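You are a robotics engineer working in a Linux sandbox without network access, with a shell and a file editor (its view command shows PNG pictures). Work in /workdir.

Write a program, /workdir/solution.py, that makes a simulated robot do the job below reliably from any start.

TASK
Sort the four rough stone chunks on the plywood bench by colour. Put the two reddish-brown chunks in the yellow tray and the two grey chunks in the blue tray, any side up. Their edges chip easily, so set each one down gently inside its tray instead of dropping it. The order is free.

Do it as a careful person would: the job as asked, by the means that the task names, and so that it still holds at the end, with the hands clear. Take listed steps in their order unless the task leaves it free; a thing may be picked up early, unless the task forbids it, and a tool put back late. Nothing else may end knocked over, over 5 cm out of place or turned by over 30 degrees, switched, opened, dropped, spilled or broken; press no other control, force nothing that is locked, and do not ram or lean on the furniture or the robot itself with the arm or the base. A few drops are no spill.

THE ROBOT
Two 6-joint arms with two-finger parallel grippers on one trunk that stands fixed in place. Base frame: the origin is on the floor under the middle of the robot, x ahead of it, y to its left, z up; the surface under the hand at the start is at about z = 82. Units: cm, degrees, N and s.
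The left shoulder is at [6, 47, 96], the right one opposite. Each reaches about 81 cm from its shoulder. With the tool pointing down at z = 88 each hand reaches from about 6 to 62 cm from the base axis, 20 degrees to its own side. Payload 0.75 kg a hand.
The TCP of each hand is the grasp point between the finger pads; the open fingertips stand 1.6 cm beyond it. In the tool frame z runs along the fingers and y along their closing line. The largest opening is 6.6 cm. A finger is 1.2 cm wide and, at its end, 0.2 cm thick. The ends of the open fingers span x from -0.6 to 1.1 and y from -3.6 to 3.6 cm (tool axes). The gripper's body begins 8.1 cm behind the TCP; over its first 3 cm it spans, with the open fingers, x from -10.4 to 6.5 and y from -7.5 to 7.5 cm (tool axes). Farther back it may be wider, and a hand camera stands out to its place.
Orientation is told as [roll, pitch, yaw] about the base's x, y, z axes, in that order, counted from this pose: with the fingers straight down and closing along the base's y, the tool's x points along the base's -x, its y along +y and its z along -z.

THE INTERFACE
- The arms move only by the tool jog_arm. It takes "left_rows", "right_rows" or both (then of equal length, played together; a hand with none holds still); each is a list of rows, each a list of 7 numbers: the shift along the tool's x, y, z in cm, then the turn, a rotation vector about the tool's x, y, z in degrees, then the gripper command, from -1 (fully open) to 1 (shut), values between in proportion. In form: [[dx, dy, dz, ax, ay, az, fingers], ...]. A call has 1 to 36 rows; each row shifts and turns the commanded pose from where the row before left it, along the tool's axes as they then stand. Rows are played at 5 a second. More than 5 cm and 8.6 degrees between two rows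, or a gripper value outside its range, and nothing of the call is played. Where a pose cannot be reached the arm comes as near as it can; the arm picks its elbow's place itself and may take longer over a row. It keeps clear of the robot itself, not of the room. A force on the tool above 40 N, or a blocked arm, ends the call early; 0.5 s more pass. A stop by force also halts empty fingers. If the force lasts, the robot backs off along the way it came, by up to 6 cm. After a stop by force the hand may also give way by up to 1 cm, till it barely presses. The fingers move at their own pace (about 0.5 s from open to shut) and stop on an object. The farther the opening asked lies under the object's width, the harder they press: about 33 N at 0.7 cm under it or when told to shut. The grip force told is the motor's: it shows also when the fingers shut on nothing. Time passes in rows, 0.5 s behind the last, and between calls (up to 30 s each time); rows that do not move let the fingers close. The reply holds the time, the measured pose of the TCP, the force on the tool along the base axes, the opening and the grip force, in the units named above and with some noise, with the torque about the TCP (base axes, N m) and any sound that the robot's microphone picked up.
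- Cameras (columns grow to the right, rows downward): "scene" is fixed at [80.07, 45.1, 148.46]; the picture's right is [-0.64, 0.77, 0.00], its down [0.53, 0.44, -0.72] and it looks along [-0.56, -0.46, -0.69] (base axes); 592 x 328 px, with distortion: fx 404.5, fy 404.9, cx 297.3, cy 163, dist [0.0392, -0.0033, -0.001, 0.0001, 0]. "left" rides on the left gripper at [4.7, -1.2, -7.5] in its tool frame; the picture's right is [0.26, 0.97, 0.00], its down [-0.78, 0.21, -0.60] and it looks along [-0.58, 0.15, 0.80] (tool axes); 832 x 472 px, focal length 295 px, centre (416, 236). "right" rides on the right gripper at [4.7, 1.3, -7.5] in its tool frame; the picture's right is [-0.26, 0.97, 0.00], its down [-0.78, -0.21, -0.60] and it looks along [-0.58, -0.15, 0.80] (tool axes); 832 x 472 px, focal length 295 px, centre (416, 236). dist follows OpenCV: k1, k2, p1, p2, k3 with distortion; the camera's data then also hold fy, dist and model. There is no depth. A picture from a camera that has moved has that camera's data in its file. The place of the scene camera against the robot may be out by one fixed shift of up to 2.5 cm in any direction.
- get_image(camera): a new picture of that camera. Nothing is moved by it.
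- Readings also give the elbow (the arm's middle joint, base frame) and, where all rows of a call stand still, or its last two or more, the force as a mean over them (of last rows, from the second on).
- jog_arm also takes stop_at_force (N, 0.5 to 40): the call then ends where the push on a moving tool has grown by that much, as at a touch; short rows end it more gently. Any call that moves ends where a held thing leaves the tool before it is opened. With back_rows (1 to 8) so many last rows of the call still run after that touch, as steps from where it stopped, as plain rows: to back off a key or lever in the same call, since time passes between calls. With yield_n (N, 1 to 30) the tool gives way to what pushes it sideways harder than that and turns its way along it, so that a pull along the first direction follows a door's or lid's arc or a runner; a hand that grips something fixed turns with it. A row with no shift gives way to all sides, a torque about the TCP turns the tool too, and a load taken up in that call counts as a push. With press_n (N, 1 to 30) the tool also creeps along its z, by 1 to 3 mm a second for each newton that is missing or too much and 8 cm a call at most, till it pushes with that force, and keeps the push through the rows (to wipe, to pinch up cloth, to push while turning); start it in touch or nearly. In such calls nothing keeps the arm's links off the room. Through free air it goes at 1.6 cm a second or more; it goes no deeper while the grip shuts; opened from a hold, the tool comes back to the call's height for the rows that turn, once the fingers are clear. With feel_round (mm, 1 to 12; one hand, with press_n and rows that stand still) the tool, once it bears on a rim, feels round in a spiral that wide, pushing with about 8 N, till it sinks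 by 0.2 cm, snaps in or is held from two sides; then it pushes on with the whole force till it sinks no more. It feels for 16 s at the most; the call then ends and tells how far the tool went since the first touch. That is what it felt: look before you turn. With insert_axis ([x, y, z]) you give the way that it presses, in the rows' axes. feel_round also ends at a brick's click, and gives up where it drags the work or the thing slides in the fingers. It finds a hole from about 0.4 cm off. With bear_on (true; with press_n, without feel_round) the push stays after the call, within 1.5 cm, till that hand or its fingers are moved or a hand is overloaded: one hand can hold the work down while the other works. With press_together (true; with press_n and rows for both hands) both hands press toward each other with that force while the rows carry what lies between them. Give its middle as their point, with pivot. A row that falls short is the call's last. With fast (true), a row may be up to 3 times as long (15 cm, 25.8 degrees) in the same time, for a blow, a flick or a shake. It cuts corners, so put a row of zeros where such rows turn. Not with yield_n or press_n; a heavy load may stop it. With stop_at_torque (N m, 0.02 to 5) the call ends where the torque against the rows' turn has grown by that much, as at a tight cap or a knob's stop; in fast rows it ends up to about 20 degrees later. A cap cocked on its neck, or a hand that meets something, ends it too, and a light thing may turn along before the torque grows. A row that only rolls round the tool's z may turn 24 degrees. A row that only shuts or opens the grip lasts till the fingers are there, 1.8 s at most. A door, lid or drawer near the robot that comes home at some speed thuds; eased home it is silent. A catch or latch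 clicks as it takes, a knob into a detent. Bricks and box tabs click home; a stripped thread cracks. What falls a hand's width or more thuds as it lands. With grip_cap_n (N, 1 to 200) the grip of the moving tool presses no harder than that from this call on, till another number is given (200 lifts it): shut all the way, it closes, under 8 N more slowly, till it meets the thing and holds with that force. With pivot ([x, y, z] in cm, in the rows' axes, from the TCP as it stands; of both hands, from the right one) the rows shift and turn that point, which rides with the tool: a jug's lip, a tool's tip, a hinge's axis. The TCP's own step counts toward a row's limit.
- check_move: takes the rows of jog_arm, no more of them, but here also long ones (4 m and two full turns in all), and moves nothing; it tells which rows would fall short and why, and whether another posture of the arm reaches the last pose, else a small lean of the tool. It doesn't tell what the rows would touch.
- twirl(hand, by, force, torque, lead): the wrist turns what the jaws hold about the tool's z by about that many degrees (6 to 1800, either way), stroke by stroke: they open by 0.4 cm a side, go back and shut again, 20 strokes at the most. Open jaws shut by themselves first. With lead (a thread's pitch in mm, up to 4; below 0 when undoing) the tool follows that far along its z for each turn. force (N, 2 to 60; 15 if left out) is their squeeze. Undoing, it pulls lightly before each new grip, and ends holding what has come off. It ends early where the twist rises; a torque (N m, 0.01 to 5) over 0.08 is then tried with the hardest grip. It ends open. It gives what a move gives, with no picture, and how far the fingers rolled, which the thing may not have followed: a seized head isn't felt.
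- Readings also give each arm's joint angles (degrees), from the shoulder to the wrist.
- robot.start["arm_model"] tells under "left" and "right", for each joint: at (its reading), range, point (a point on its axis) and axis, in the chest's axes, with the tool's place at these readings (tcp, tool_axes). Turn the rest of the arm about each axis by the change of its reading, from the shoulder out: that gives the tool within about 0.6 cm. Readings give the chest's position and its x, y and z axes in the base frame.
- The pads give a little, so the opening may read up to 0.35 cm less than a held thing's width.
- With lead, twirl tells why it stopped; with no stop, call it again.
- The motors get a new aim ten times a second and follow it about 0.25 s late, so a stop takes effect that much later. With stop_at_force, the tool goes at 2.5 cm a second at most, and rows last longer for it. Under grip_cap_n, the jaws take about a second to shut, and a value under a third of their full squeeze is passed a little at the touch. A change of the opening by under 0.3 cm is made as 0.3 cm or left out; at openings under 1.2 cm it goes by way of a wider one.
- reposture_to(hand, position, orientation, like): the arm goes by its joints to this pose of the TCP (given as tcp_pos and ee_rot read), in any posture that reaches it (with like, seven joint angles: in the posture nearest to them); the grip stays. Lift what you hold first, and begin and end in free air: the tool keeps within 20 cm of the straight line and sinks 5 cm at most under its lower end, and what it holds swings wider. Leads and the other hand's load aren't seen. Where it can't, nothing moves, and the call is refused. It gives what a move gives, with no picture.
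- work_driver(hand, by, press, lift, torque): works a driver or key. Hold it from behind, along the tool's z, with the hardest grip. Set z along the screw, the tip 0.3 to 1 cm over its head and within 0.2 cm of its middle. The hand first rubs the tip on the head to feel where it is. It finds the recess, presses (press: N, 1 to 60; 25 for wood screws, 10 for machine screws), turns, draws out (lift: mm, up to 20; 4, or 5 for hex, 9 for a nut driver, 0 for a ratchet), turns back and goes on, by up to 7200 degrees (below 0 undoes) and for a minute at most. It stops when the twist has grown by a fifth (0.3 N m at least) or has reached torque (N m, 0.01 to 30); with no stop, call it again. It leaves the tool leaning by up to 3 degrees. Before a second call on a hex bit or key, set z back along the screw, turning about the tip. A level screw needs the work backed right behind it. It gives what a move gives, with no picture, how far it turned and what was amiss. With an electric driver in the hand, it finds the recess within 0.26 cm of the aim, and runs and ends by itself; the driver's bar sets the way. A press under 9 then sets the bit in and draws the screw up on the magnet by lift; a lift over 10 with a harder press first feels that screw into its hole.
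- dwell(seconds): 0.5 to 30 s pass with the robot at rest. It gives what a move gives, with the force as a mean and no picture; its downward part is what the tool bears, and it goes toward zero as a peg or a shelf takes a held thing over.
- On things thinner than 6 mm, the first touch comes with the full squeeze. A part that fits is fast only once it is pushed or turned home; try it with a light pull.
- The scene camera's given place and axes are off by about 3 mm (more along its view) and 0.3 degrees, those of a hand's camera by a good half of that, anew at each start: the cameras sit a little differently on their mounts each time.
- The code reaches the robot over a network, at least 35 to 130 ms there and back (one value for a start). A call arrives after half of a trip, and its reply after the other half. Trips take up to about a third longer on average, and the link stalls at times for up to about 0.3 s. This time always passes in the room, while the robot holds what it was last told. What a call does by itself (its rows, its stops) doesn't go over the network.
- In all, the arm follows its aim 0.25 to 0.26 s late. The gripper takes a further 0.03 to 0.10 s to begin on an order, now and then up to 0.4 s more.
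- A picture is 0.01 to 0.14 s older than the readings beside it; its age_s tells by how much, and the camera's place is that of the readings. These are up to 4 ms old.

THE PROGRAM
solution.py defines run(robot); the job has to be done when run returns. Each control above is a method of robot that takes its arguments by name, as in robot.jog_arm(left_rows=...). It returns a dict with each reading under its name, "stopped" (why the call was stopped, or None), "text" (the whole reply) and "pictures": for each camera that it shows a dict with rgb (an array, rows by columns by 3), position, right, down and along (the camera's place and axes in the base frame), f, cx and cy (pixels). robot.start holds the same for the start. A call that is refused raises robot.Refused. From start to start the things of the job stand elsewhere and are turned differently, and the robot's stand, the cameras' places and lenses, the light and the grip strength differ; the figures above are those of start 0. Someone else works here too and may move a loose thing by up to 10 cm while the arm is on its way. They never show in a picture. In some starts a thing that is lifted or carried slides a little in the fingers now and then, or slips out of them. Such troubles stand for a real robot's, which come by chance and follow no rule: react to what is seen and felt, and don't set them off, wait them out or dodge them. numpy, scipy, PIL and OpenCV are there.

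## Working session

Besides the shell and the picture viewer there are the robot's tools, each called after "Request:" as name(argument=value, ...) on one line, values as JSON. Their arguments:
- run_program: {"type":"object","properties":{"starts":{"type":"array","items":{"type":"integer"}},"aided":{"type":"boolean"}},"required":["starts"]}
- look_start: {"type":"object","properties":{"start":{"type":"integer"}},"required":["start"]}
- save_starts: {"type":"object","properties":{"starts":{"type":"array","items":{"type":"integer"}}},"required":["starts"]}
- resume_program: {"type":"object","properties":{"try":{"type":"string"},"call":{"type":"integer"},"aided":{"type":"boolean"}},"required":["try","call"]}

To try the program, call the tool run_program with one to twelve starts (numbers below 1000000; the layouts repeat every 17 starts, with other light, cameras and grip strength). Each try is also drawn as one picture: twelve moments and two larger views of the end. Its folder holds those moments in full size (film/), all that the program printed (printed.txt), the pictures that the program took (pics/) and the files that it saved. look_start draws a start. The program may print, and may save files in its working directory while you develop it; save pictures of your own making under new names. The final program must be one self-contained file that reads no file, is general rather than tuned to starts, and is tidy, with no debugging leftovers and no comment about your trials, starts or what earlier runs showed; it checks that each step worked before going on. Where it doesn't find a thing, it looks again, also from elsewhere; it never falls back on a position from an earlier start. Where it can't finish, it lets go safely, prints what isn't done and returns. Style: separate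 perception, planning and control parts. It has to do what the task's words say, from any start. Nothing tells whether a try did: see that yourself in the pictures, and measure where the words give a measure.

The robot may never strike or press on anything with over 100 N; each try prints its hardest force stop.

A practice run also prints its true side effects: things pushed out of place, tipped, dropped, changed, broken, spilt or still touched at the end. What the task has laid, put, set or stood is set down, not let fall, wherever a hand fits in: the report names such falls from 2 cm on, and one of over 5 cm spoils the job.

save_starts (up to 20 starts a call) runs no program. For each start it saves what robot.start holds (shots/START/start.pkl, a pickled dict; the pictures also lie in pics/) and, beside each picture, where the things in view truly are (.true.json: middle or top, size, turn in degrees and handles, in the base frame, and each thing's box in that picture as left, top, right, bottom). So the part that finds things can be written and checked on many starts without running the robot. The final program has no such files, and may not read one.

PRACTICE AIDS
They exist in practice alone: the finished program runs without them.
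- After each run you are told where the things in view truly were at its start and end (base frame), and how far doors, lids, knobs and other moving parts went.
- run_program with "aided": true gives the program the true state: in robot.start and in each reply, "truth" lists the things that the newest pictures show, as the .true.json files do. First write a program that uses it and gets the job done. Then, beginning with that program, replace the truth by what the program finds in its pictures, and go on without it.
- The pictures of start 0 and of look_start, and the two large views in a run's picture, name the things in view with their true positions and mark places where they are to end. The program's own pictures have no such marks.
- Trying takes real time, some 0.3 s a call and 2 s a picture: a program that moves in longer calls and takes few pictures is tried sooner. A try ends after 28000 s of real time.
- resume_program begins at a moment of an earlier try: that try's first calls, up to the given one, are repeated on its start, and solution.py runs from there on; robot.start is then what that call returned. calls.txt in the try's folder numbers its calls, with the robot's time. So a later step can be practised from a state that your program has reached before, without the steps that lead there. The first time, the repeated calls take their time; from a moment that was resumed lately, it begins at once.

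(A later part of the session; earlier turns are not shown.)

Request:
run_program(starts=[10209,10200,10212,10213,10214,10215,10216])

```text
start 10209: the program ran to its end; ended at 281 s after 255 calls; force stops 0; side effects: none; picture: runs/028_start10209/film.png
truly, at the start (base frame, cm): rock sample middle [35.2, 8.6, 83.5], turned 22.0 degrees; parts tray middle [37.4, 33.4, 84.0], turned 69.0 degrees; rock sample middle [37.0, 0.8, 83.5], turned -56.0 degrees; parts tray middle [44.3, -18.3, 84.0], turned 80.0 degrees; rock sample middle [46.6, 12.4, 83.5], turned 14.0 degrees; rock sample middle [48.1, 2.3, 83.5], turned -85.0 degrees; blue servo horn middle [55.1, 31.5, 86.3], turned to -40.0 degrees (shut -80.0, open 80.0); servo middle [55.4, 33.0, 83.8], turned -86.0 degrees; red servo horn middle [55.7, 39.6, 86.3], turned to 50.0 degrees (shut -80.0, open 80.0); battery cell middle [55.4, -17.0, 85.2], turned -70.0 degrees; circuit board middle [55.6, -5.0, 82.8], turned -89.0 degrees; circuit board middle [55.6, 15.0, 82.8], turned -92.0 degrees; servo middle [55.4, 41.0, 83.8], turned -96.0 degrees; circuit board middle [55.6, 5.0, 82.8], turned -90.0 degrees; servo tester dial middle [70.0, 24.0, 88.2], turned to 0.0 degrees (shut 0.0, open 120.0)
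truly, at the end (base frame, cm): rock sample middle [38.6, 36.2, 83.9], turned 39.0 degrees; parts tray middle [37.4, 33.4, 84.0], turned 69.0 degrees; rock sample middle [44.6, -14.3, 83.9], turned -104.0 degrees; parts tray middle [43.8, -18.3, 84.0], turned 79.0 degrees; rock sample middle [36.4, 30.9, 83.9], turned -100.0 degrees; rock sample middle [43.4, -20.8, 83.9], turned -97.0 degrees; red servo horn middle [55.7, 39.6, 86.3], turned to 50.0 degrees (shut -80.0, open 80.0); battery cell middle [55.4, -35.0, 85.2], turned -70.0 degrees; servo middle [55.4, 41.0, 83.8], turned -96.0 degrees; blue servo horn middle [55.1, 31.5, 86.3], turned to -40.0 degrees (shut -80.0, open 80.0); servo middle [55.4, 33.0, 83.8], turned -86.0 degrees; soldering station switch middle [53.8, -64.0, 86.0], turned to -0.0 degrees (shut 0.0, open 24.0); iron lead middle [39.7, -72.1, 82.7]; battery cell middle [55.4, -17.0, 85.2], turned -70.0 degrees; soldering station heat dial middle [53.2, -70.8, 85.4], turned to 0.0 degrees (shut 0.0, open 120.0); circuit board middle [55.6, 15.0, 82.8], turned -92.0 degrees
truly, parts that move: blue servo horn turns from -80 (shut) to 80 (open) degrees: -40 at the start, -40 to -40 on the way, -40 at the end; red servo horn turns from -80 (shut) to 80 (open) degrees: 50 at the start, 50 to 50 on the way, 50 at the end; servo tester dial turns from 0 (shut) to 120 (open) degrees: 0 at the start, 0 to 0 on the way, 0 at the end; soldering station switch turns from 0 (shut) to 24 (open) degrees: -0 at the start, -0 to -0 on the way, -0 at the end; soldering station heat dial turns from 0 (shut) to 120 (open) degrees: 0 at the start, 0 to 0 on the way, 0 at the end; cell tester contact arm turns from 0 (shut) to 110 (open) degrees: 110 at the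 start, 110 to 110 on the way, 110 at the end; cell tester test key slides from 0 (shut) to 3 (open) mm: -0 at the start, -0 to -0 on the way, -0 at the end; board programmer flash key slides from 0 (shut) to 3 (open) mm: -0 at the start, -0 to -0 on the way, -0 at the end
the chunk is no longer where it was
the tray has moved
Done: 2 of 2 red chunks are known to lie in the yellow tray.
Done: 2 of 2 grey chunks are known to lie in the blue tray.

start 10200: the program ran to its end; ended at 265 s after 236 calls; force stops 0; side effects: none; picture: runs/028_start10200/film.png
truly, at the start (base frame, cm): rock sample middle [33.5, 15.9, 83.5], turned 84.0 degrees; parts tray middle [35.7, 28.1, 84.0], turned -89.0 degrees; rock sample middle [35.6, 7.5, 83.5], turned -73.0 degrees; parts tray middle [45.8, -8.1, 84.0], turned -92.0 degrees; rock sample middle [48.8, 28.3, 83.5], turned -149.0 degrees; rock sample middle [47.2, 5.9, 83.5], turned 68.0 degrees; circuit board middle [55.9, 0.0, 82.8], turned -89.0 degrees; battery cell middle [55.7, -12.0, 85.2], turned -70.0 degrees; blue servo horn middle [55.4, 36.5, 86.3], turned to -40.0 degrees (shut -80.0, open 80.0); circuit board middle [55.9, 10.0, 82.8], turned -90.0 degrees; servo middle [55.7, 38.0, 83.8], turned -86.0 degrees; red servo horn middle [56.0, 44.6, 86.3], turned to 50.0 degrees (shut -80.0, open 80.0); servo middle [55.7, 46.0, 83.8], turned -96.0 degrees; circuit board middle [55.9, 20.0, 82.8], turned -92.0 degrees; board programmer flash key middle [69.2, -2.5, 86.5], slid to -0.0 (shut 0.0, open 0.3); battery cell middle [55.7, -30.0, 85.2], turned -70.0 degrees
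truly, at the end (base frame, cm): rock sample middle [35.9, 24.8, 83.9], turned 81.0 degrees; parts tray middle [35.7, 28.1, 84.0], turned -89.0 degrees; rock sample middle [47.7, -4.1, 83.9], turned -135.0 degrees; parts tray middle [45.9, -8.0, 84.0], turned -92.0 degrees; rock sample middle [35.7, 31.0, 83.9], turned 88.0 degrees; rock sample middle [46.0, -10.1, 83.9], turned 70.0 degrees; blue servo horn middle [55.4, 36.5, 86.3], turned to -40.0 degrees (shut -80.0, open 80.0); servo middle [55.7, 46.0, 83.8], turned -96.0 degrees; servo middle [55.7, 38.0, 83.8], turned -86.0 degrees; battery cell middle [55.7, -30.0, 85.2], turned -70.0 degrees; soldering station switch middle [53.8, -59.0, 86.0], turned to -0.0 degrees (shut 0.0, open 24.0); iron lead middle [39.7, -67.1, 82.7]; circuit board middle [55.9, 20.0, 82.8], turned -92.0 degrees; soldering station middle [62.0, -64.0, 87.5], turned -90.0 degrees; encoder test rig zero key middle [73.3, -46.0, 99.5], slid to -0.0 (shut 0.0, open 0.3); battery cell middle [55.7, -12.0, 85.2], turned -70.0 degrees
truly, parts that move: blue servo horn turns from -80 (shut) to 80 (open) degrees: -40 at the start, -40 to -40 on the way, -40 at the end; red servo horn turns from -80 (shut) to 80 (open) degrees: 50 at the start, 50 to 50 on the way, 50 at the end; board programmer flash key slides from 0 (shut) to 3 (open) mm: -0 at the start, -0 to -0 on the way, -0 at the end; soldering station switch turns from 0 (shut) to 24 (open) degrees: -0 at the start, -0 to -0 on the way, -0 at the end; cell tester contact arm turns from 0 (shut) to 110 (open) degrees: 110 at the start, 110 to 110 on the way, 110 at the end; cell tester test key slides from 0 (shut) to 3 (open) mm: -0 at the start, -0 to -0 on the way, -0 at the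 end; servo tester dial turns from 0 (shut) to 120 (open) degrees: 0 at the start, 0 to 0 on the way, 0 at the end; board programmer safety lid turns from 0 (shut) to 100 (open) degrees: -0 at the start, -0 to -0 on the way, -0 at the end
the chunk is no longer where it was
Done: 2 of 2 red chunks are known to lie in the yellow tray.
Done: 2 of 2 grey chunks are known to lie in the blue tray.

start 10212: the program ran to its end; ended at 237 s after 236 calls; force stops 0; side effects: none; picture: runs/028_start10212/film.png
truly, at the start (base frame, cm): rock sample middle [44.7, 3.2, 83.5], turned 165.0 degrees; parts tray middle [49.1, 16.6, 84.0], turned -11.0 degrees; rock sample middle [38.4, -9.1, 83.5], turned -84.0 degrees; parts tray middle [42.6, -20.4, 84.0], turned -171.0 degrees; rock sample middle [56.6, 6.1, 83.5], turned 1.0 degrees; rock sample middle [56.6, -2.7, 83.5], turned -118.0 degrees; battery cell middle [64.0, -23.8, 85.2], turned -70.0 degrees; circuit board middle [64.2, -11.8, 82.8], turned -89.0 degrees; circuit board middle [64.2, -1.8, 82.8], turned -90.0 degrees; blue servo horn middle [63.7, 24.7, 86.3], turned to -40.0 degrees (shut -80.0, open 80.0); servo middle [64.0, 26.2, 83.8], turned -86.0 degrees; circuit board middle [64.2, 8.2, 82.8], turned -92.0 degrees; red servo horn middle [64.3, 32.8, 86.3], turned to 50.0 degrees (shut -80.0, open 80.0); servo middle [64.0, 34.2, 83.8], turned -96.0 degrees; board programmer flash key middle [74.2, -12.5, 86.5], slid to -0.0 (shut 0.0, open 0.3)
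truly, at the end (base frame, cm): rock sample middle [52.4, 15.7, 83.9], turned -172.0 degrees; parts tray middle [49.1, 16.6, 84.0], turned -11.0 degrees; rock sample middle [46.5, -19.5, 83.9], turned -177.0 degrees; parts tray middle [42.6, -20.4, 84.0], turned -171.0 degrees; rock sample middle [47.6, 16.9, 83.9], turned 39.0 degrees; rock sample middle [40.3, -20.5, 83.9], turned -168.0 degrees; battery cell middle [64.0, -41.8, 85.2], turned -70.0 degrees; servo middle [64.0, 34.2, 83.8], turned -96.0 degrees; blue servo horn middle [63.7, 24.7, 86.3], turned to -40.0 degrees (shut -80.0, open 80.0); servo middle [64.0, 26.2, 83.8], turned -86.0 degrees; battery cell middle [64.0, -23.8, 85.2], turned -70.0 degrees; soldering station switch middle [58.8, -69.0, 86.0], turned to -0.0 degrees (shut 0.0, open 24.0); iron lead middle [44.7, -77.1, 82.7]
truly, parts that move: blue servo horn turns from -80 (shut) to 80 (open) degrees: -40 at the start, -40 to -40 on the way, -40 at the end; red servo horn turns from -80 (shut) to 80 (open) degrees: 50 at the start, 50 to 50 on the way, 50 at the end; board programmer flash key slides from 0 (shut) to 3 (open) mm: -0 at the start, -0 to -0 on the way, -0 at the end; soldering station switch turns from 0 (shut) to 24 (open) degrees: -0 at the start, -0 to -0 on the way, -0 at the end; cell tester contact arm turns from 0 (shut) to 110 (open) degrees: 110 at the start, 110 to 110 on the way, 110 at the end; cell tester test key slides from 0 (shut) to 3 (open) mm: -0 at the start, -0 to -0 on the way, -0 at the end; servo tester dial turns from 0 (shut) to 120 (open) degrees: 0 at the start, 0 to 0 on the way, 0 at the end; board programmer safety lid turns from 0 (shut) to 100 (open) degrees: -0 at the start, -0 to -0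 on the way, -0 at the end
the chunk is no longer where it was
Done: 2 of 2 red chunks are known to lie in the yellow tray.
Done: 2 of 2 grey chunks are known to lie in the blue tray.

start 10213: the program ran to its end; ended at 286 s after 283 calls; force stops 0; side effects: none; picture: runs/028_start10213/film.png
truly, at the start (base frame, cm): rock sample middle [36.4, 12.6, 83.5], turned -6.0 degrees; parts tray middle [38.5, 35.9, 84.0], turned 121.0 degrees; rock sample middle [34.7, 2.1, 83.5], turned -101.0 degrees; parts tray middle [39.3, -20.0, 84.0], turned -169.0 degrees; rock sample middle [45.0, 7.1, 83.5], turned 178.0 degrees; rock sample middle [45.3, -4.3, 83.5], turned 73.0 degrees; battery cell middle [51.8, -17.0, 85.2], turned -70.0 degrees; circuit board middle [52.0, -5.0, 82.8], turned -89.0 degrees; circuit board middle [52.0, 5.0, 82.8], turned -90.0 degrees; board programmer flash key middle [64.2, -7.5, 86.5], slid to -0.0 (shut 0.0, open 0.3); circuit board middle [52.0, 15.0, 82.8], turned -92.0 degrees; blue servo horn middle [51.5, 31.5, 86.3], turned to -40.0 degrees (shut -80.0, open 80.0); battery cell middle [51.8, -35.0, 85.2], turned -70.0 degrees; cell tester contact arm middle [67.4, -20.0, 93.5], turned to 110.0 degrees (shut 0.0, open 110.0); board programmer safety lid middle [66.3, 4.8, 87.6], turned to -0.0 degrees (shut 0.0, open 100.0); servo middle [51.8, 33.0, 83.8], turned -86.0 degrees
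truly, at the end (base frame, cm): rock sample middle [40.5, 33.0, 83.9], turned -66.0 degrees; parts tray middle [38.6, 35.9, 84.0], turned 121.0 degrees; rock sample middle [36.0, -21.0, 83.7], turned -169.0 degrees; parts tray middle [39.1, -20.0, 84.0], turned -169.0 degrees; rock sample middle [37.4, 38.3, 83.9], turned 119.0 degrees; rock sample middle [42.2, -19.1, 83.9], turned 80.0 degrees; servo middle [51.8, 41.0, 83.8], turned -96.0 degrees; blue servo horn middle [51.5, 31.5, 86.3], turned to -40.0 degrees (shut -80.0, open 80.0); battery cell middle [51.8, -35.0, 85.2], turned -70.0 degrees; servo middle [51.8, 33.0, 83.8], turned -86.0 degrees; soldering station switch middle [48.8, -64.0, 86.0], turned to -0.0 degrees (shut 0.0, open 24.0); iron lead middle [34.7, -72.1, 82.7]; soldering station heat dial middle [48.2, -70.8, 85.4], turned to 0.0 degrees (shut 0.0, open 120.0); battery cell middle [51.8, -17.0, 85.2], turned -70.0 degrees; encoder test rig zero key middle [68.3, -51.0, 99.5], slid to -0.0 (shut 0.0, open 0.3); encoder test rig handwheel middle [67.6, -46.0, 90.3], turned to 0.0 degrees (shut 0.0, open 360.0)
truly, parts that move: board programmer flash key slides from 0 (shut) to 3 (open) mm: -0 at the start, -0 to -0 on the way, -0 at the end; blue servo horn turns from -80 (shut) to 80 (open) degrees: -40 at the start, -40 to -40 on the way, -40 at the end; cell tester contact arm turns from 0 (shut) to 110 (open) degrees: 110 at the start, 110 to 110 on the way, 110 at the end; board programmer safety lid turns from 0 (shut) to 100 (open) degrees: -0 at the start, -0 to -0 on the way, -0 at the end; red servo horn turns from -80 (shut) to 80 (open) degrees: 50 at the start, 50 to 50 on the way, 50 at the end; cell tester test key slides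 from 0 (shut) to 3 (open) mm: -0 at the start, -0 to -0 on the way, -0 at the end; soldering station switch turns from 0 (shut) to 24 (open) degrees: -0 at the start, -0 to -0 on the way, -0 at the end; soldering station heat dial turns from 0 (shut) to 120 (open) degrees: 0 at the start, 0 to 0 on the way, 0 at the end
the chunk slipped out of the fingers
no chunk lies where one was expected
the chunk slipped out of the fingers
the chunk slipped out of the fingers
the chunk slipped out of the fingers
Done: 2 of 2 red chunks are known to lie in the yellow tray.
Done: 2 of 2 grey chunks are known to lie in the blue tray.

start 10214: the program ran to its end; ended at 203 s after 186 calls; force stops 0; side effects: none; picture: runs/028_start10214/film.png
truly, at the start (base frame, cm): rock sample middle [33.7, 8.3, 83.5], turned -2.0 degrees; parts tray middle [46.8, 33.0, 84.0], turned 97.0 degrees; rock sample middle [37.1, -1.9, 83.5], turned 33.0 degrees; parts tray middle [40.1, -16.9, 84.0], turned -41.0 degrees; rock sample middle [43.8, 12.4, 83.5], turned -84.0 degrees; rock sample middle [45.2, -1.8, 83.5], turned -84.0 degrees; blue servo horn middle [55.7, 31.5, 86.3], turned to -40.0 degrees (shut -80.0, open 80.0); servo middle [56.0, 33.0, 83.8], turned -86.0 degrees; red servo horn middle [56.3, 39.6, 86.3], turned to 50.0 degrees (shut -80.0, open 80.0); battery cell middle [56.0, -17.0, 85.2], turned -70.0 degrees; circuit board middle [56.2, 15.0, 82.8], turned -92.0 degrees; circuit board middle [56.2, -5.0, 82.8], turned -89.0 degrees; servo middle [56.0, 41.0, 83.8], turned -96.0 degrees; circuit board middle [56.2, 5.0, 82.8], turned -90.0 degrees; servo tester dial middle [70.0, 24.0, 88.2], turned to 0.0 degrees (shut 0.0, open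 120.0); battery cell middle [56.0, -35.0, 85.2], turned -70.0 degrees
truly, at the end (base frame, cm): rock sample middle [47.1, 29.6, 83.9], turned -86.0 degrees; parts tray middle [46.8, 33.0, 84.0], turned 97.0 degrees; rock sample middle [42.9, -19.1, 83.9], turned 30.0 degrees; parts tray middle [40.5, -16.7, 84.0], turned -40.0 degrees; rock sample middle [46.4, 36.0, 83.9], turned -91.0 degrees; rock sample middle [38.7, -15.4, 83.9], turned -144.0 degrees; red servo horn middle [56.3, 39.6, 86.3], turned to 50.0 degrees (shut -80.0, open 80.0); battery cell middle [56.0, -35.0, 85.2], turned -70.0 degrees; blue servo horn middle [55.7, 31.5, 86.3], turned to -40.0 degrees (shut -80.0, open 80.0); servo middle [56.0, 41.0, 83.8], turned -96.0 degrees; servo middle [56.0, 33.0, 83.8], turned -86.0 degrees; soldering station switch middle [53.8, -64.0, 86.0], turned to -0.0 degrees (shut 0.0, open 24.0); iron lead middle [39.7, -72.1, 82.7]; battery cell middle [56.0, -17.0, 85.2], turned -70.0 degrees; encoder test rig zero key middle [73.3, -51.0, 99.5], slid to -0.0 (shut 0.0, open 0.3); circuit board middle [56.2, 15.0, 82.8], turned -92.0 degrees
truly, parts that move: blue servo horn turns from -80 (shut) to 80 (open) degrees: -40 at the start, -40 to -40 on the way, -40 at the end; red servo horn turns from -80 (shut) to 80 (open) degrees: 50 at the start, 50 to 50 on the way, 50 at the end; servo tester dial turns from 0 (shut) to 120 (open) degrees: 0 at the start, 0 to 0 on the way, 0 at the end; board programmer flash key slides from 0 (shut) to 3 (open) mm: -0 at the start, -0 to -0 on the way, -0 at the end; cell tester contact arm turns from 0 (shut) to 110 (open) degrees: 110 at the start, 110 to 110 on the way, 110 at the end; soldering station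 switch turns from 0 (shut) to 24 (open) degrees: -0 at the start, -0 to -0 on the way, -0 at the end; soldering station heat dial turns from 0 (shut) to 120 (open) degrees: 0 at the start, 0 to 0 on the way, 0 at the end; board programmer safety lid turns from 0 (shut) to 100 (open) degrees: -0 at the start, -0 to -0 on the way, -0 at the end
Done: 2 of 2 red chunks are known to lie in the yellow tray.
Done: 2 of 2 grey chunks are known to lie in the blue tray.

start 10215: the program ran to its end; ended at 208 s after 186 calls; force stops 0; side effects: none; picture: runs/028_start10215/film.png
truly, at the start (base frame, cm): rock sample middle [46.6, 7.8, 83.5], turned -93.0 degrees; parts tray middle [45.9, 32.7, 84.0], turned -27.0 degrees; rock sample middle [35.9, 0.6, 83.5], turned -140.0 degrees; parts tray middle [41.1, -20.5, 84.0], turned 100.0 degrees; rock sample middle [47.0, 15.3, 83.5], turned -73.0 degrees; rock sample middle [47.7, -2.2, 83.5], turned -177.0 degrees; blue servo horn middle [58.7, 29.4, 86.3], turned to -40.0 degrees (shut -80.0, open 80.0); servo middle [59.0, 30.9, 83.8], turned -86.0 degrees; red servo horn middle [59.3, 37.5, 86.3], turned to 50.0 degrees (shut -80.0, open 80.0); circuit board middle [59.2, 12.9, 82.8], turned -92.0 degrees; servo middle [59.0, 38.9, 83.8], turned -96.0 degrees; battery cell middle [59.0, -19.1, 85.2], turned -70.0 degrees; circuit board middle [59.2, -7.1, 82.8], turned -89.0 degrees; servo tester dial middle [70.0, 19.0, 88.2], turned to 0.0 degrees (shut 0.0, open 120.0); circuit board middle [59.2, 2.9, 82.8], turned -90.0 degrees
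truly, at the end (base frame, cm): rock sample middle [43.6, 34.0, 83.9], turned -24.0 degrees; parts tray middle [46.0, 32.6, 84.0], turned -27.0 degrees; rock sample middle [40.7, -17.1, 83.9], turned -139.0 degrees; parts tray middle [40.8, -20.5, 84.0], turned 98.0 degrees; rock sample middle [49.0, 31.1, 83.9], turned -26.0 degrees; rock sample middle [41.4, -22.9, 83.9], turned -80.0 degrees; red servo horn middle [59.3, 37.5, 86.3], turned to 50.0 degrees (shut -80.0, open 80.0); battery cell middle [59.0, -37.1, 85.2], turned -70.0 degrees; servo middle [59.0, 38.9, 83.8], turned -96.0 degrees; blue servo horn middle [58.7, 29.4, 86.3], turned to -40.0 degrees (shut -80.0, open 80.0); servo middle [59.0, 30.9, 83.8], turned -86.0 degrees; battery cell middle [59.0, -19.1, 85.2], turned -70.0 degrees; iron lead middle [39.7, -77.1, 82.7]
truly, parts that move: blue servo horn turns from -80 (shut) to 80 (open) degrees: -40 at the start, -40 to -40 on the way, -40 at the end; red servo horn turns from -80 (shut) to 80 (open) degrees: 50 at the start, 50 to 50 on the way, 50 at the end; servo tester dial turns from 0 (shut) to 120 (open) degrees: 0 at the start, 0 to 0 on the way, 0 at the end; cell tester contact arm turns from 0 (shut) to 110 (open) degrees: 110 at the start, 110 to 110 on the way, 110 at the end; cell tester test key slides from 0 (shut) to 3 (open) mm: -0 at the start, -0 to -0 on the way, -0 at the end; board programmer flash key slides from 0 (shut) to 3 (open) mm: -0 at the start, -0 to -0 on the way, -0 at the end; board programmer firmware dial turns from 0 (shut) to 120 (open) degrees: 0 at the start, 0 to 0 on the way, 0 at the end; first gear motor shaft turns from 0 (shut) to 360 (open) degrees: -0 at the start, -0 to -0 on the way, -0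 at the end
Done: 2 of 2 red chunks are known to lie in the yellow tray.
Done: 2 of 2 grey chunks are known to lie in the blue tray.

start 10216: the program ran to its end; ended at 205 s after 199 calls; force stops 0; side effects: none; picture: runs/028_start10216/film.png
truly, at the start (base frame, cm): rock sample middle [42.0, 4.1, 83.5], turned -70.0 degrees; parts tray middle [38.6, 26.2, 84.0], turned -6.0 degrees; rock sample middle [39.7, -4.8, 83.5], turned -170.0 degrees; parts tray middle [47.8, -29.1, 84.0], turned 57.0 degrees; rock sample middle [50.5, 8.5, 83.5], turned 107.0 degrees; rock sample middle [49.9, -0.9, 83.5], turned -151.0 degrees; battery cell middle [59.0, -20.0, 85.2], turned -70.0 degrees; circuit board middle [59.2, 12.0, 82.8], turned -92.0 degrees; circuit board middle [59.2, -8.0, 82.8], turned -89.0 degrees; circuit board middle [59.2, 2.0, 82.8], turned -90.0 degrees; blue servo horn middle [58.7, 28.5, 86.3], turned to -40.0 degrees (shut -80.0, open 80.0); servo middle [59.0, 30.0, 83.8], turned -86.0 degrees; board programmer flash key middle [69.2, -7.5, 86.5], slid to -0.0 (shut 0.0, open 0.3); battery cell middle [59.0, -38.0, 85.2], turned -70.0 degrees; servo tester dial middle [70.0, 24.0, 88.2], turned to 0.0 degrees (shut 0.0, open 120.0); board programmer safety lid middle [71.3, 4.8, 87.6], turned to -0.0 degrees (shut 0.0, open 100.0)
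truly, at the end (base frame, cm): rock sample middle [41.7, 25.6, 83.9], turned -40.0 degrees; parts tray middle [38.6, 26.2, 84.0], turned -6.0 degrees; rock sample middle [50.1, -25.7, 83.9], turned -177.0 degrees; parts tray middle [47.9, -29.0, 84.0], turned 57.0 degrees; rock sample middle [35.6, 26.0, 83.9], turned 153.0 degrees; rock sample middle [47.2, -30.1, 83.9], turned -111.0 degrees; red servo horn middle [59.3, 36.6, 86.3], turned to 50.0 degrees (shut -80.0, open 80.0); battery cell middle [59.0, -38.0, 85.2], turned -70.0 degrees; servo middle [59.0, 38.0, 83.8], turned -96.0 degrees; blue servo horn middle [58.7, 28.5, 86.3], turned to -40.0 degrees (shut -80.0, open 80.0); servo middle [59.0, 30.0, 83.8], turned -86.0 degrees; soldering station switch middle [53.8, -64.0, 86.0], turned to -0.0 degrees (shut 0.0, open 24.0); iron lead middle [39.7, -72.1, 82.7]; battery cell middle [59.0, -20.0, 85.2], turned -70.0 degrees; encoder test rig zero key middle [73.3, -51.0, 99.5], slid to -0.0 (shut 0.0, open 0.3)
truly, parts that move: blue servo horn turns from -80 (shut) to 80 (open) degrees: -40 at the start, -40 to -40 on the way, -40 at the end; board programmer flash key slides from 0 (shut) to 3 (open) mm: -0 at the start, -0 to -0 on the way, -0 at the end; servo tester dial turns from 0 (shut) to 120 (open) degrees: 0 at the start, 0 to 0 on the way, 0 at the end; board programmer safety lid turns from 0 (shut) to 100 (open) degrees: -0 at the start, -0 to -0 on the way, -0 at the end; cell tester contact arm turns from 0 (shut) to 110 (open) degrees: 110 at the start, 110 to 110 on the way, 110 at the end; soldering station switch turns from 0 (shut) to 24 (open) degrees: -0 at the start, -0 to -0 on the way, -0 at the end; cell tester test key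 slides from 0 (shut) to 3 (open) mm: -0 at the start, -0 to -0 on the way, -0 at the end; encoder test rig handwheel turns from 0 (shut) to 360 (open) degrees: 0 at the start, 0 to 0 on the way, 0 at the end
the chunk is no longer where it was
Done: 2 of 2 red chunks are known to lie in the yellow tray.
Done: 2 of 2 grey chunks are known to lie in the blue tray.
```

```bash
cd /workdir && sed -n 420,820p solution.py
```

```text
@dataclass
class TrayFit:
    tray: Tray
    skew: np.ndarray         # how the hand truly is turned from its readings
    camera: Camera           # of the last view, corrected for that
    doubt: float             # how loosely the pictures fix the tray's place


def tray_border(view, colour, near):
    """Pixels on the silhouette of the tray-coloured patch that stands on wood, and its middle."""
    patches = []
    for contour in outer_contours(view.trays[colour]):
        outline = convex_hull(view.read_camera.on_plane(contour, RIM_Z - 1))
        if polygon_area(outline) > 3:
            middle = polygon_centre(outline)
            if in_work_area(middle) and (near is None or distance(middle, near) < 19):
                around = pushed_out(along_polygon(convex_hull(contour), 2), 5 * view.grain)
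                on_wood = np.sum(sample(view.woody, around)) / max(np.sum(~sample(view.unsure, around)), 1)
                patches.append((min(polygon_area(outline), 150) * min(on_wood, 0.7), middle, contour))
    if not patches:
        return None
    weight, middle, main = max(patches, key=lambda patch: patch[0])
    parts = [contour for _, other, contour in patches if distance(other, middle) < 14]
    if colour != "yellow":                       # shaded yellow passes for wood
        parts = [contour for contour in parts if contour is main or not view.wood_between(main, contour)]
    border = np.vstack(parts)
    border = border[distance_outside(convex_hull(border).astype(float), border) > -2.0 * view.grain]
    border = border[~sample(view.unsure, border) & (sample(view.light, pushed_out(border, 3 * view.grain)) > -2.0)]
    return (border[::len(border) // 200 + 1], middle) if weight > 12 and len(border) > 30 else None


def box_misfit(tray, camera, border):
    """How far, in pixels, the border lies outside the silhouette of the tray."""
    nadir, above = camera.position[:2], camera.position[2] - RIM_Z
    foot = nadir + (tray.corners() - nadir) * above / (above + TRAY_SIZE[2])
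    points = camera.on_plane(border, RIM_Z)
    outside = distance_outside(convex_hull(np.vstack([tray.corners(), foot])), points)
    return outside / camera.pixel_size(at_height(points, RIM_Z))


def fit_tray(views, colour, expected=None):
    """Fit the tray's box to its silhouettes, together with the real skew and height of the hand.

    None if the tray is not seen, or if the views do not all show a box of its size in one place.
    """
    seen = [tray_border(view, colour, expected and expected.centre) for view in views]
    if not all(seen):
        return None
    skew_doubt = 3.5 if views[0].hidden.any() else 0.4

    # The unknowns v: the tray's x, y and yaw, the hand's skew (3) and error in height, and for
    # each view but the last a small sideways shift.
    def cameras(v):
        shifts = np.r_[v[7:], 0, 0].reshape(-1, 2)
        return [view.camera(v[3:6], np.r_[shift, v[6]]) for view, shift in zip(views, shifts)]

    def misfits(v):
        return [box_misfit(Tray(colour, v[:2], v[2]), camera, border) for camera, (border, _) in zip(cameras(v), seen)]

    def residuals(v, guess):
        robust = [np.sign(off) * np.sqrt(np.log1p((off / 1.5) ** 2) * 60 / len(off)) for off in misfits(v)]
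        turned = nearest_half_turn(v[2] - guess[2], 0)
        return np.r_[np.concatenate(robust), (v[:2] - guess[:2]) / 6, turned / 30,
                     v[3:6] / skew_doubt, v[6] / 0.6, v[7:] / 0.12]

    places = [(seen[0][1], yaw) for yaw in range(0, 180, 30)]
    places += [(seen[0][1], expected.yaw), (expected.centre, expected.yaw)] if expected else []
    starts = [np.r_[centre, yaw, np.zeros(2 + 2 * len(views))] for centre, yaw in places]
    scale = np.r_[1, 1, 6, 3, 3, 3, np.ones(2 * len(views) - 1)]
    best = min((least_squares(residuals, start, args=(starts[-1] if expected else start,),
                              x_scale=scale, max_nfev=40, ftol=1e-4) for start in starts), key=lambda fit: fit.cost)
    if min(np.mean(np.abs(off) < 3) for off in misfits(best.x)) < 0.55:
        return None
    tray = Tray(colour, best.x[:2], nearest_half_turn(best.x[2], expected.yaw if expected else 0))
    spread = np.linalg.inv(best.jac.T @ best.jac)[:2, :2]
    return TrayFit(tray, best.x[3:6], cameras(best.x)[-1], np.sqrt(np.linalg.eigvalsh(spread)[-1]))


# ========================================================================= planning

FINGERS_DOWN = np.diag([-1.0, 1.0, -1.0])
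MAX_TRAY_PITCH = 24.0        # a hand that leans more does not fit into a tray
MAX_PITCH = 45.0
MAX_SWING = 150.0            # how far the wrist may turn from the arm's own heading
RELEASE_OPENING = 1.1
REACH_MARGIN = 2.9           # nearer to full stretch, the joints' friction reads as an overload


@dataclass(frozen=True)
class Pose:
    position: np.ndarray     # of the TCP
    yaw: float               # the heading in which the hand's camera looks
    tilt: np.ndarray         # rotation vector about the base's x and y, from fingers down

    @classmethod
    def of(cls, position, yaw, pitch=0.0, roll=0.0):
        """Pitch leans the fingers forward along the heading; roll raises one above the other."""
        return cls(np.array(position, float), yaw, flat_turn(yaw) @ [roll, -pitch])

    @property
    def axes(self):
        return lean(self.tilt) @ turn("z", self.yaw) @ FINGERS_DOWN

    def shifted(self, shift):
        return replace(self, position=self.position + shift)

    def raised_to(self, z):
        return replace(self, position=at_height(self.position[:2], z))

    def towards(self, other, share):
        return Pose(*(a + share * (b - a) for a, b in zip(vars(self).values(), vars(other).values())))

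    def hand_points(self, gap):
        """Points on the fingers and under the body of a hand in this pose."""
        heights = np.arange(FINGER[0, 0], FINGER[-1, 0], -0.8)
        points = [along_polygon(BODY * [k, k, 1], 1.5) for k in (1.0, 0.7)]
        for side in (1, -1):
            corners = finger_corners(gap, side).reshape(len(FINGER), -1)
            cuts = np.array([np.interp(-heights, -FINGER[:, 0], column) for column in corners.T]).T
            points += [along_polygon(cut.reshape(4, 3), 1.5) for cut in cuts]
        return self.position + np.vstack(points) @ self.axes.T


class Reach:
    """What one arm can reach: its wrist has to stay in a sphere round its shoulder."""

    def __init__(self, model, chest):
        shoulder, elbow, wrist = (chest + model["point"][joint] for joint in (1, 3, 5))
        self.shoulder = shoulder
        self.radius = distance(shoulder, elbow) + distance(elbow, wrist) - REACH_MARGIN
        self.hand_length = distance(wrist, chest + model["tcp"])

    def heading(self, point):
        return np.degrees(np.arctan2(*(point[:2] - self.shoulder[:2])[::-1]))

    def covers(self, pose):
        return distance(pose.position - self.hand_length * pose.axes[:, 2], self.shoulder) <= self.radius

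    def leaned(self, pose, degrees):
        """The pose with the fingers leaning that much more away from the shoulder."""
        return replace(pose, tilt=pose.tilt + degrees * direction(self.heading(pose.position) - 90))

    def lean_needed(self, pose):
        return next((degrees for degrees in range(60) if self.covers(self.leaned(pose, degrees))), 60)

    def fitted(self, pose):
        return self.leaned(pose, self.lean_needed(pose))

    def pitch_needed(self, point):
        """For a grasp on the bench at this x, y."""
        return self.lean_needed(Pose.of(at_height(point, CHUNK_Z), 0.0))


def viewpoint(reach, eye, pose, height, slope):
    """The pose, backed off to this height so that its position is seen between the fingers.

    The line of sight starts at eye (tool frame) and runs forward by slope for each cm down.
    """
    target = pose.position
    for _ in range(30):
        offset, sight = pose.axes @ (eye * [1, 0, 1]), pose.axes @ [-slope, 0, 1]
        pose = replace(pose, position=target - offset - sight * (target[2] - offset[2] - height) / sight[2])
        if reach.covers(pose):
            break
        pose = reach.leaned(pose, 2)
    return pose


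def clearance(points, origin, trays, chunks):
    """For each point, the distance to the nearest tray wall or chunk; below zero beyond it, seen from origin."""
    flat, z = points[..., :2], points[..., 2]
    room = np.full(z.shape, 9.0)
    for tray in trays:
        depth = tray.depth_inside(flat)
        to_wall = depth - TRAY_WALL if tray.depth_inside(origin) > 0 else -depth
        over = z - RIM_Z + 0.6
        room = np.minimum(room, np.where(over > 0, np.hypot(np.maximum(to_wall, 0), over), to_wall) - 0.1)
    for chunk in chunks:
        over = np.maximum(z - BENCH_Z - CHUNK_HEIGHT, 0)
        room = np.minimum(room, np.maximum(distance_outside(chunk.outline, flat), over - 0.5))
    return room


def crowding(room, weights=1.0):
    """A cost that grows as points get nearer than a safe margin to something."""
    closeness = weights * np.clip(1 - room / 1.3, 0, 2.5)
    return 3 * closeness.max() + 30 * closeness.mean()


def seen_crowding(points, view, clutter):
    """As crowding, for whatever the picture shows; low things are likelier than tall ones."""
    camera = view.camera()
    pixels = camera.project(points)
    room = np.where(sample(view.unsure, pixels), 1.2, sample(clutter, pixels) * camera.pixel_size(points))
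    return crowding(room, np.interp(points[:, 2] - BENCH_Z, [2.0, 4.5, 7.0, 12.0], [1.0, 0.5, 0.2, 0.0]))


@dataclass
class Grasp:
    yaw: float
    pitch: float
    roll: float
    width: float             # of the chunk between the pads
    opening: float
    shape: np.ndarray        # the chunk's outline with x along the hand's heading

    def pose(self, centre, yaw=None, floor=BENCH_Z):
        """The hand's pose round the chunk, its fingertips on the floor."""
        pose = Pose.of(at_height(centre, floor + CHUNK_HEIGHT / 2), self.yaw if yaw is None else yaw,
                       self.pitch, self.roll)
        axes = pose.axes
        pose = pose.shifted(-axes @ PAD)
        tips = pose.position + np.vstack([finger_corners(self.opening, side)[0] for side in (1, -1)]) @ axes.T
        return pose.shifted(axes[:, 2] * (floor - tips[:, 2].min()) / axes[2, 2])


def jaw_fit(shape):
    """For jaws that close along y: the outline's width there, and how slanted it meets them."""
    edge = along_polygon(shape, 0.1)
    back, front = (edge[np.abs(edge[:, 0] - x) < 0.3, 1] for x in (-0.7, 0.7))
    width = max(back.max(), front.max()) - min(back.min(), front.min())
    return width, (abs(back.max() - front.max()) + abs(back.min() - front.min())) / 1.4


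def plan_grasp(reach, chunk, max_pitch, view, failed_yaws, trays, others):
    """The grasp with the best mix of narrow, square, upright, clear and untried; None if out of reach."""
    clutter = None if any(tray.holds(chunk) for tray in trays) else view.clutter_distance(but=chunk)
    leans = sorted(itertools.product(np.arange(0, max_pitch + 1, 3), (0, -4, 4, -8, 8)),
                   key=lambda option: option[0] + 3 * abs(option[1]))
    options = []
    for swing in range(-120, 121, 6):
        yaw = reach.heading(chunk.centre) + swing
        centre = at_height(chunk.centre, CHUNK_Z + 0.5)
        pitch, roll = next((option for option in leans if reach.covers(Pose.of(centre, yaw, *option))), (None, None))
        if pitch is None:
            continue
        shape = chunk.shape @ flat_turn(yaw)
        width, slant = jaw_fit(shape)
        for spare in (2.3, 1.6, 1.1):
            grasp = Grasp(yaw, pitch, roll, width, min(width + spare, MAX_GAP), shape)
            points = grasp.pose(chunk.centre).hand_points(grasp.opening)
            cost = width + 1.5 * slant + (pitch + 3 * abs(roll)) / 12 + abs(swing) / 250
            cost += 1.2 * (2.3 - (grasp.opening - width)) + crowding(clearance(points, chunk.centre, trays, others))
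            cost += 1.5 * sum(abs(nearest_half_turn(yaw - failed, 0)) < 20 for failed in failed_yaws)
            cost += 0 if clutter is None else seen_crowding(points, view, clutter)
            options.append((cost, grasp))
    return min(options, key=lambda option: option[0])[1] if options else None


def plan_set_down(reach, tray, grasp, gap, others, last):
    """The place and heading in the tray with the most room; None if there is too little.

    Unless it is the last chunk for this tray, the tray's near end is left free.
    """
    along = np.arange(-4.4 if last or others else 3.2, 4.5, 0.2)
    spots = tray.centre + grid(along, np.arange(-2, 2.1, 0.25)) @ flat_turn(tray.yaw).T
    best = (-0.2, None)
    for swing in range(-90, 91, 10):
        if abs(tray.yaw + swing - reach.heading(tray.centre)) > MAX_SWING:
            continue
        pose = grasp.pose(np.zeros(2), tray.yaw + swing, BENCH_Z + TRAY_WALL)
        hand = pose.hand_points(gap + RELEASE_OPENING / 2)
        load = at_height(along_polygon(grasp.shape, 0.6) @ flat_turn(pose.yaw).T, CHUNK_Z)
        points = np.vstack([load, hand[hand[:, 2] < RIM_Z + 1]]) + at_height(spots, 0)[:, None]
        room = clearance(points, tray.centre, [tray], others)
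        merit = -np.log(np.exp(-6 * room).sum(axis=1)) / 6 + 0.4         # a soft minimum of the room
        spot = spots[np.argmax(merit)]
        merit = merit.max() - abs(swing) / 300 - reach.lean_needed(pose.shifted(at_height(spot, 0))) / 25
        if merit > best[0]:
            best = (merit, (spot, pose.yaw))
    return best[1]


def plan_stopover(carrier, owner, chunk, grasp, trays, others, bench, view=None):
    """A free place on the bench that one arm can bring the chunk to and the other take it from."""
    clutter = view and view.clutter_distance(but=chunk)
    ring = direction(np.arange(0, 360, 20)).T
    patch = np.vstack([at_height(radius * ring, CHUNK_Z) for radius in (1, 2.5, 4, 5.5)])
    options = []
    for spot in bench_grid(1.5):
        if distance_outside(bench, spot) > 0 or distance(spot, chunk.centre) > 35:
            continue
        pitch = owner.pitch_needed(spot)
        if pitch > MAX_TRAY_PITCH - 8 or any(tray.depth_inside(spot) > -3 for tray in trays):
            continue
        yaw = grasp.yaw + carrier.heading(spot) - carrier.heading(chunk.centre)
        pose = grasp.pose(spot, yaw)
        points = np.vstack([patch + at_height(spot, 0), pose.hand_points(grasp.opening)])
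        cost = pitch / 14 + carrier.lean_needed(pose) / 5 + distance(spot, chunk.centre) / 40
        cost += max(distance_outside(bench, spot) + 3, 0) / 4
        cost += crowding(clearance(points, spot, trays, others))
        cost += seen_crowding(points, view, clutter) if view else 0
        options.append((cost, (spot, yaw)))
    return min(options, key=lambda option: option[0])[1] if options else None


# ========================================================================== control

TRAVEL_Z = 93.5              # hand and load pass over everything near the chunks
OVER_RIM_Z = 91.0
DOWN = np.array([0.0, 0.0, -1.0])
GRIP_FORCE = 30
MIN_BORNE_LAG = 0.6          # a hand that rests on something stays this far above its command
MAX_FREE_LAG = 1.9           # in free air it is never so far above it
TOUCH_FORCE = 8.0            # friction alone reads as less than this upward force
MAX_STEPS = 120
MAX_FAILURES = 4             # at one place on the bench


class Trouble(Exception):
    """A step did not work as planned."""


class Arm:
    """One arm with its gripper and camera."""

    def __init__(self, robot, side):
        self.robot, self.side, self.reading = robot, side, robot.start
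        self.partner = None                      # the other arm
        self.reach = Reach(robot.start["arm_model"][side], np.array(robot.start["chest position"]))
        picture = robot.start["pictures"][side]
        self.tint = wood_tint(picture)
        self.aim = self.measured                 # the commanded pose
        self.opening = MAX_GAP                   # the commanded gap
        self.eye = (np.array(picture["position"]) - self.aim.position) @ self.aim.axes

    @property
    def measured(self):
        position = np.array(self.reading[f"{self.side}_tcp_pos"])
        rotation = turn("xyz", self.reading[f"{self.side}_ee_rot"])
        yaw = np.degrees(np.arctan2(rotation[1, 0] - rotation[0, 1], rotation[0, 0] + rotation[1, 1]))
        heading = self.reach.heading(position)
        tilt = Rotation.from_matrix(rotation @ turn("z", -yaw)).as_rotvec(degrees=True)[:2]
        return Pose(position, heading + (yaw - heading + 180) % 360 - 180, tilt)

    @property
    def height(self):
        return self.reading[f"{self.side}_tcp_pos"][2]

    @property
    def upward_force(self):
        return self.reading[f"{self.side}_ft_force"][2]

    @property
    def gap(self):
        return self.reading[f"{self.side}_finger_gap"]

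    @property
    def holding(self):
        return self.opening == 0 and self.gap > 1.8

    def look(self):
        picture = self.robot.get_image(camera=self.side)["pictures"][self.side]
        pose = self.measured
        return View(picture, self.tint, (pose.position, pose.axes, self.gap, self.holding))

    def look_at(self, target, yaw, height, slope):
        self.travel(viewpoint(self.reach, self.eye, Pose.of(target, yaw), height, slope))
        return self.look()

    def _jog(self, poses, **options):
        """Go through the poses, one row each; returns why the call was stopped, if it was."""
        held, rows = self.holding, []
        for before, after in zip([self.aim] + poses, poses):
            twist = Rotation.from_matrix(before.axes.T @ after.axes).as_rotvec(degrees=True)
            row = np.r_[(after.position - before.position) @ before.axes, twist, 1 - 2 * self.opening / MAX_GAP]
            rows.append(row.tolist())
        try:
            self.reading = self.robot.jog_arm(**{f"{self.side}_rows": rows}, **options)
        except self.robot.Refused as refusal:
            raise Trouble(f"a move of the {self.side} arm was refused: {refusal}") from refusal
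        self.aim, self.partner.reading = poses[-1], self.reading
        if self.reading["stopped"]:              # a stop leaves both arms commanded where they are
            self.aim, self.partner.aim = self.measured, self.partner.measured
        if held and not self.holding:
            raise Trouble("the chunk slipped out of the fingers")
        return self.reading["stopped"]

    def move(self, pose, step=3.0):
        """Go straight to the pose, leaning the hand as far as it takes to reach it."""
        start, pose = self.aim, self.reach.fitted(pose)
        turning = abs(pose.yaw - start.yaw) + distance(pose.tilt, start.tilt)
        count = int(max(distance(pose.position, start.position) / step, turning / 8)) + 1
        path = [start.towards(pose, k / count) for k in range(1, count + 1)] + [pose]
        for first in range(0, len(path), 36):
            stopped = self._jog(path[first:first + 36])
            if stopped:
                raise Trouble(f"the {self.side} arm was stopped: {stopped}")

    def rise(self, height=TRAVEL_Z):
        if self.aim.position[2] < height - 0.6:
            self.move(self.aim.raised_to(height), step=2.0)

    def travel(self, pose):
        self.rise()
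        if not self.holding:
            self.opening = MAX_GAP
        self.move(pose)

    def park(self):
```

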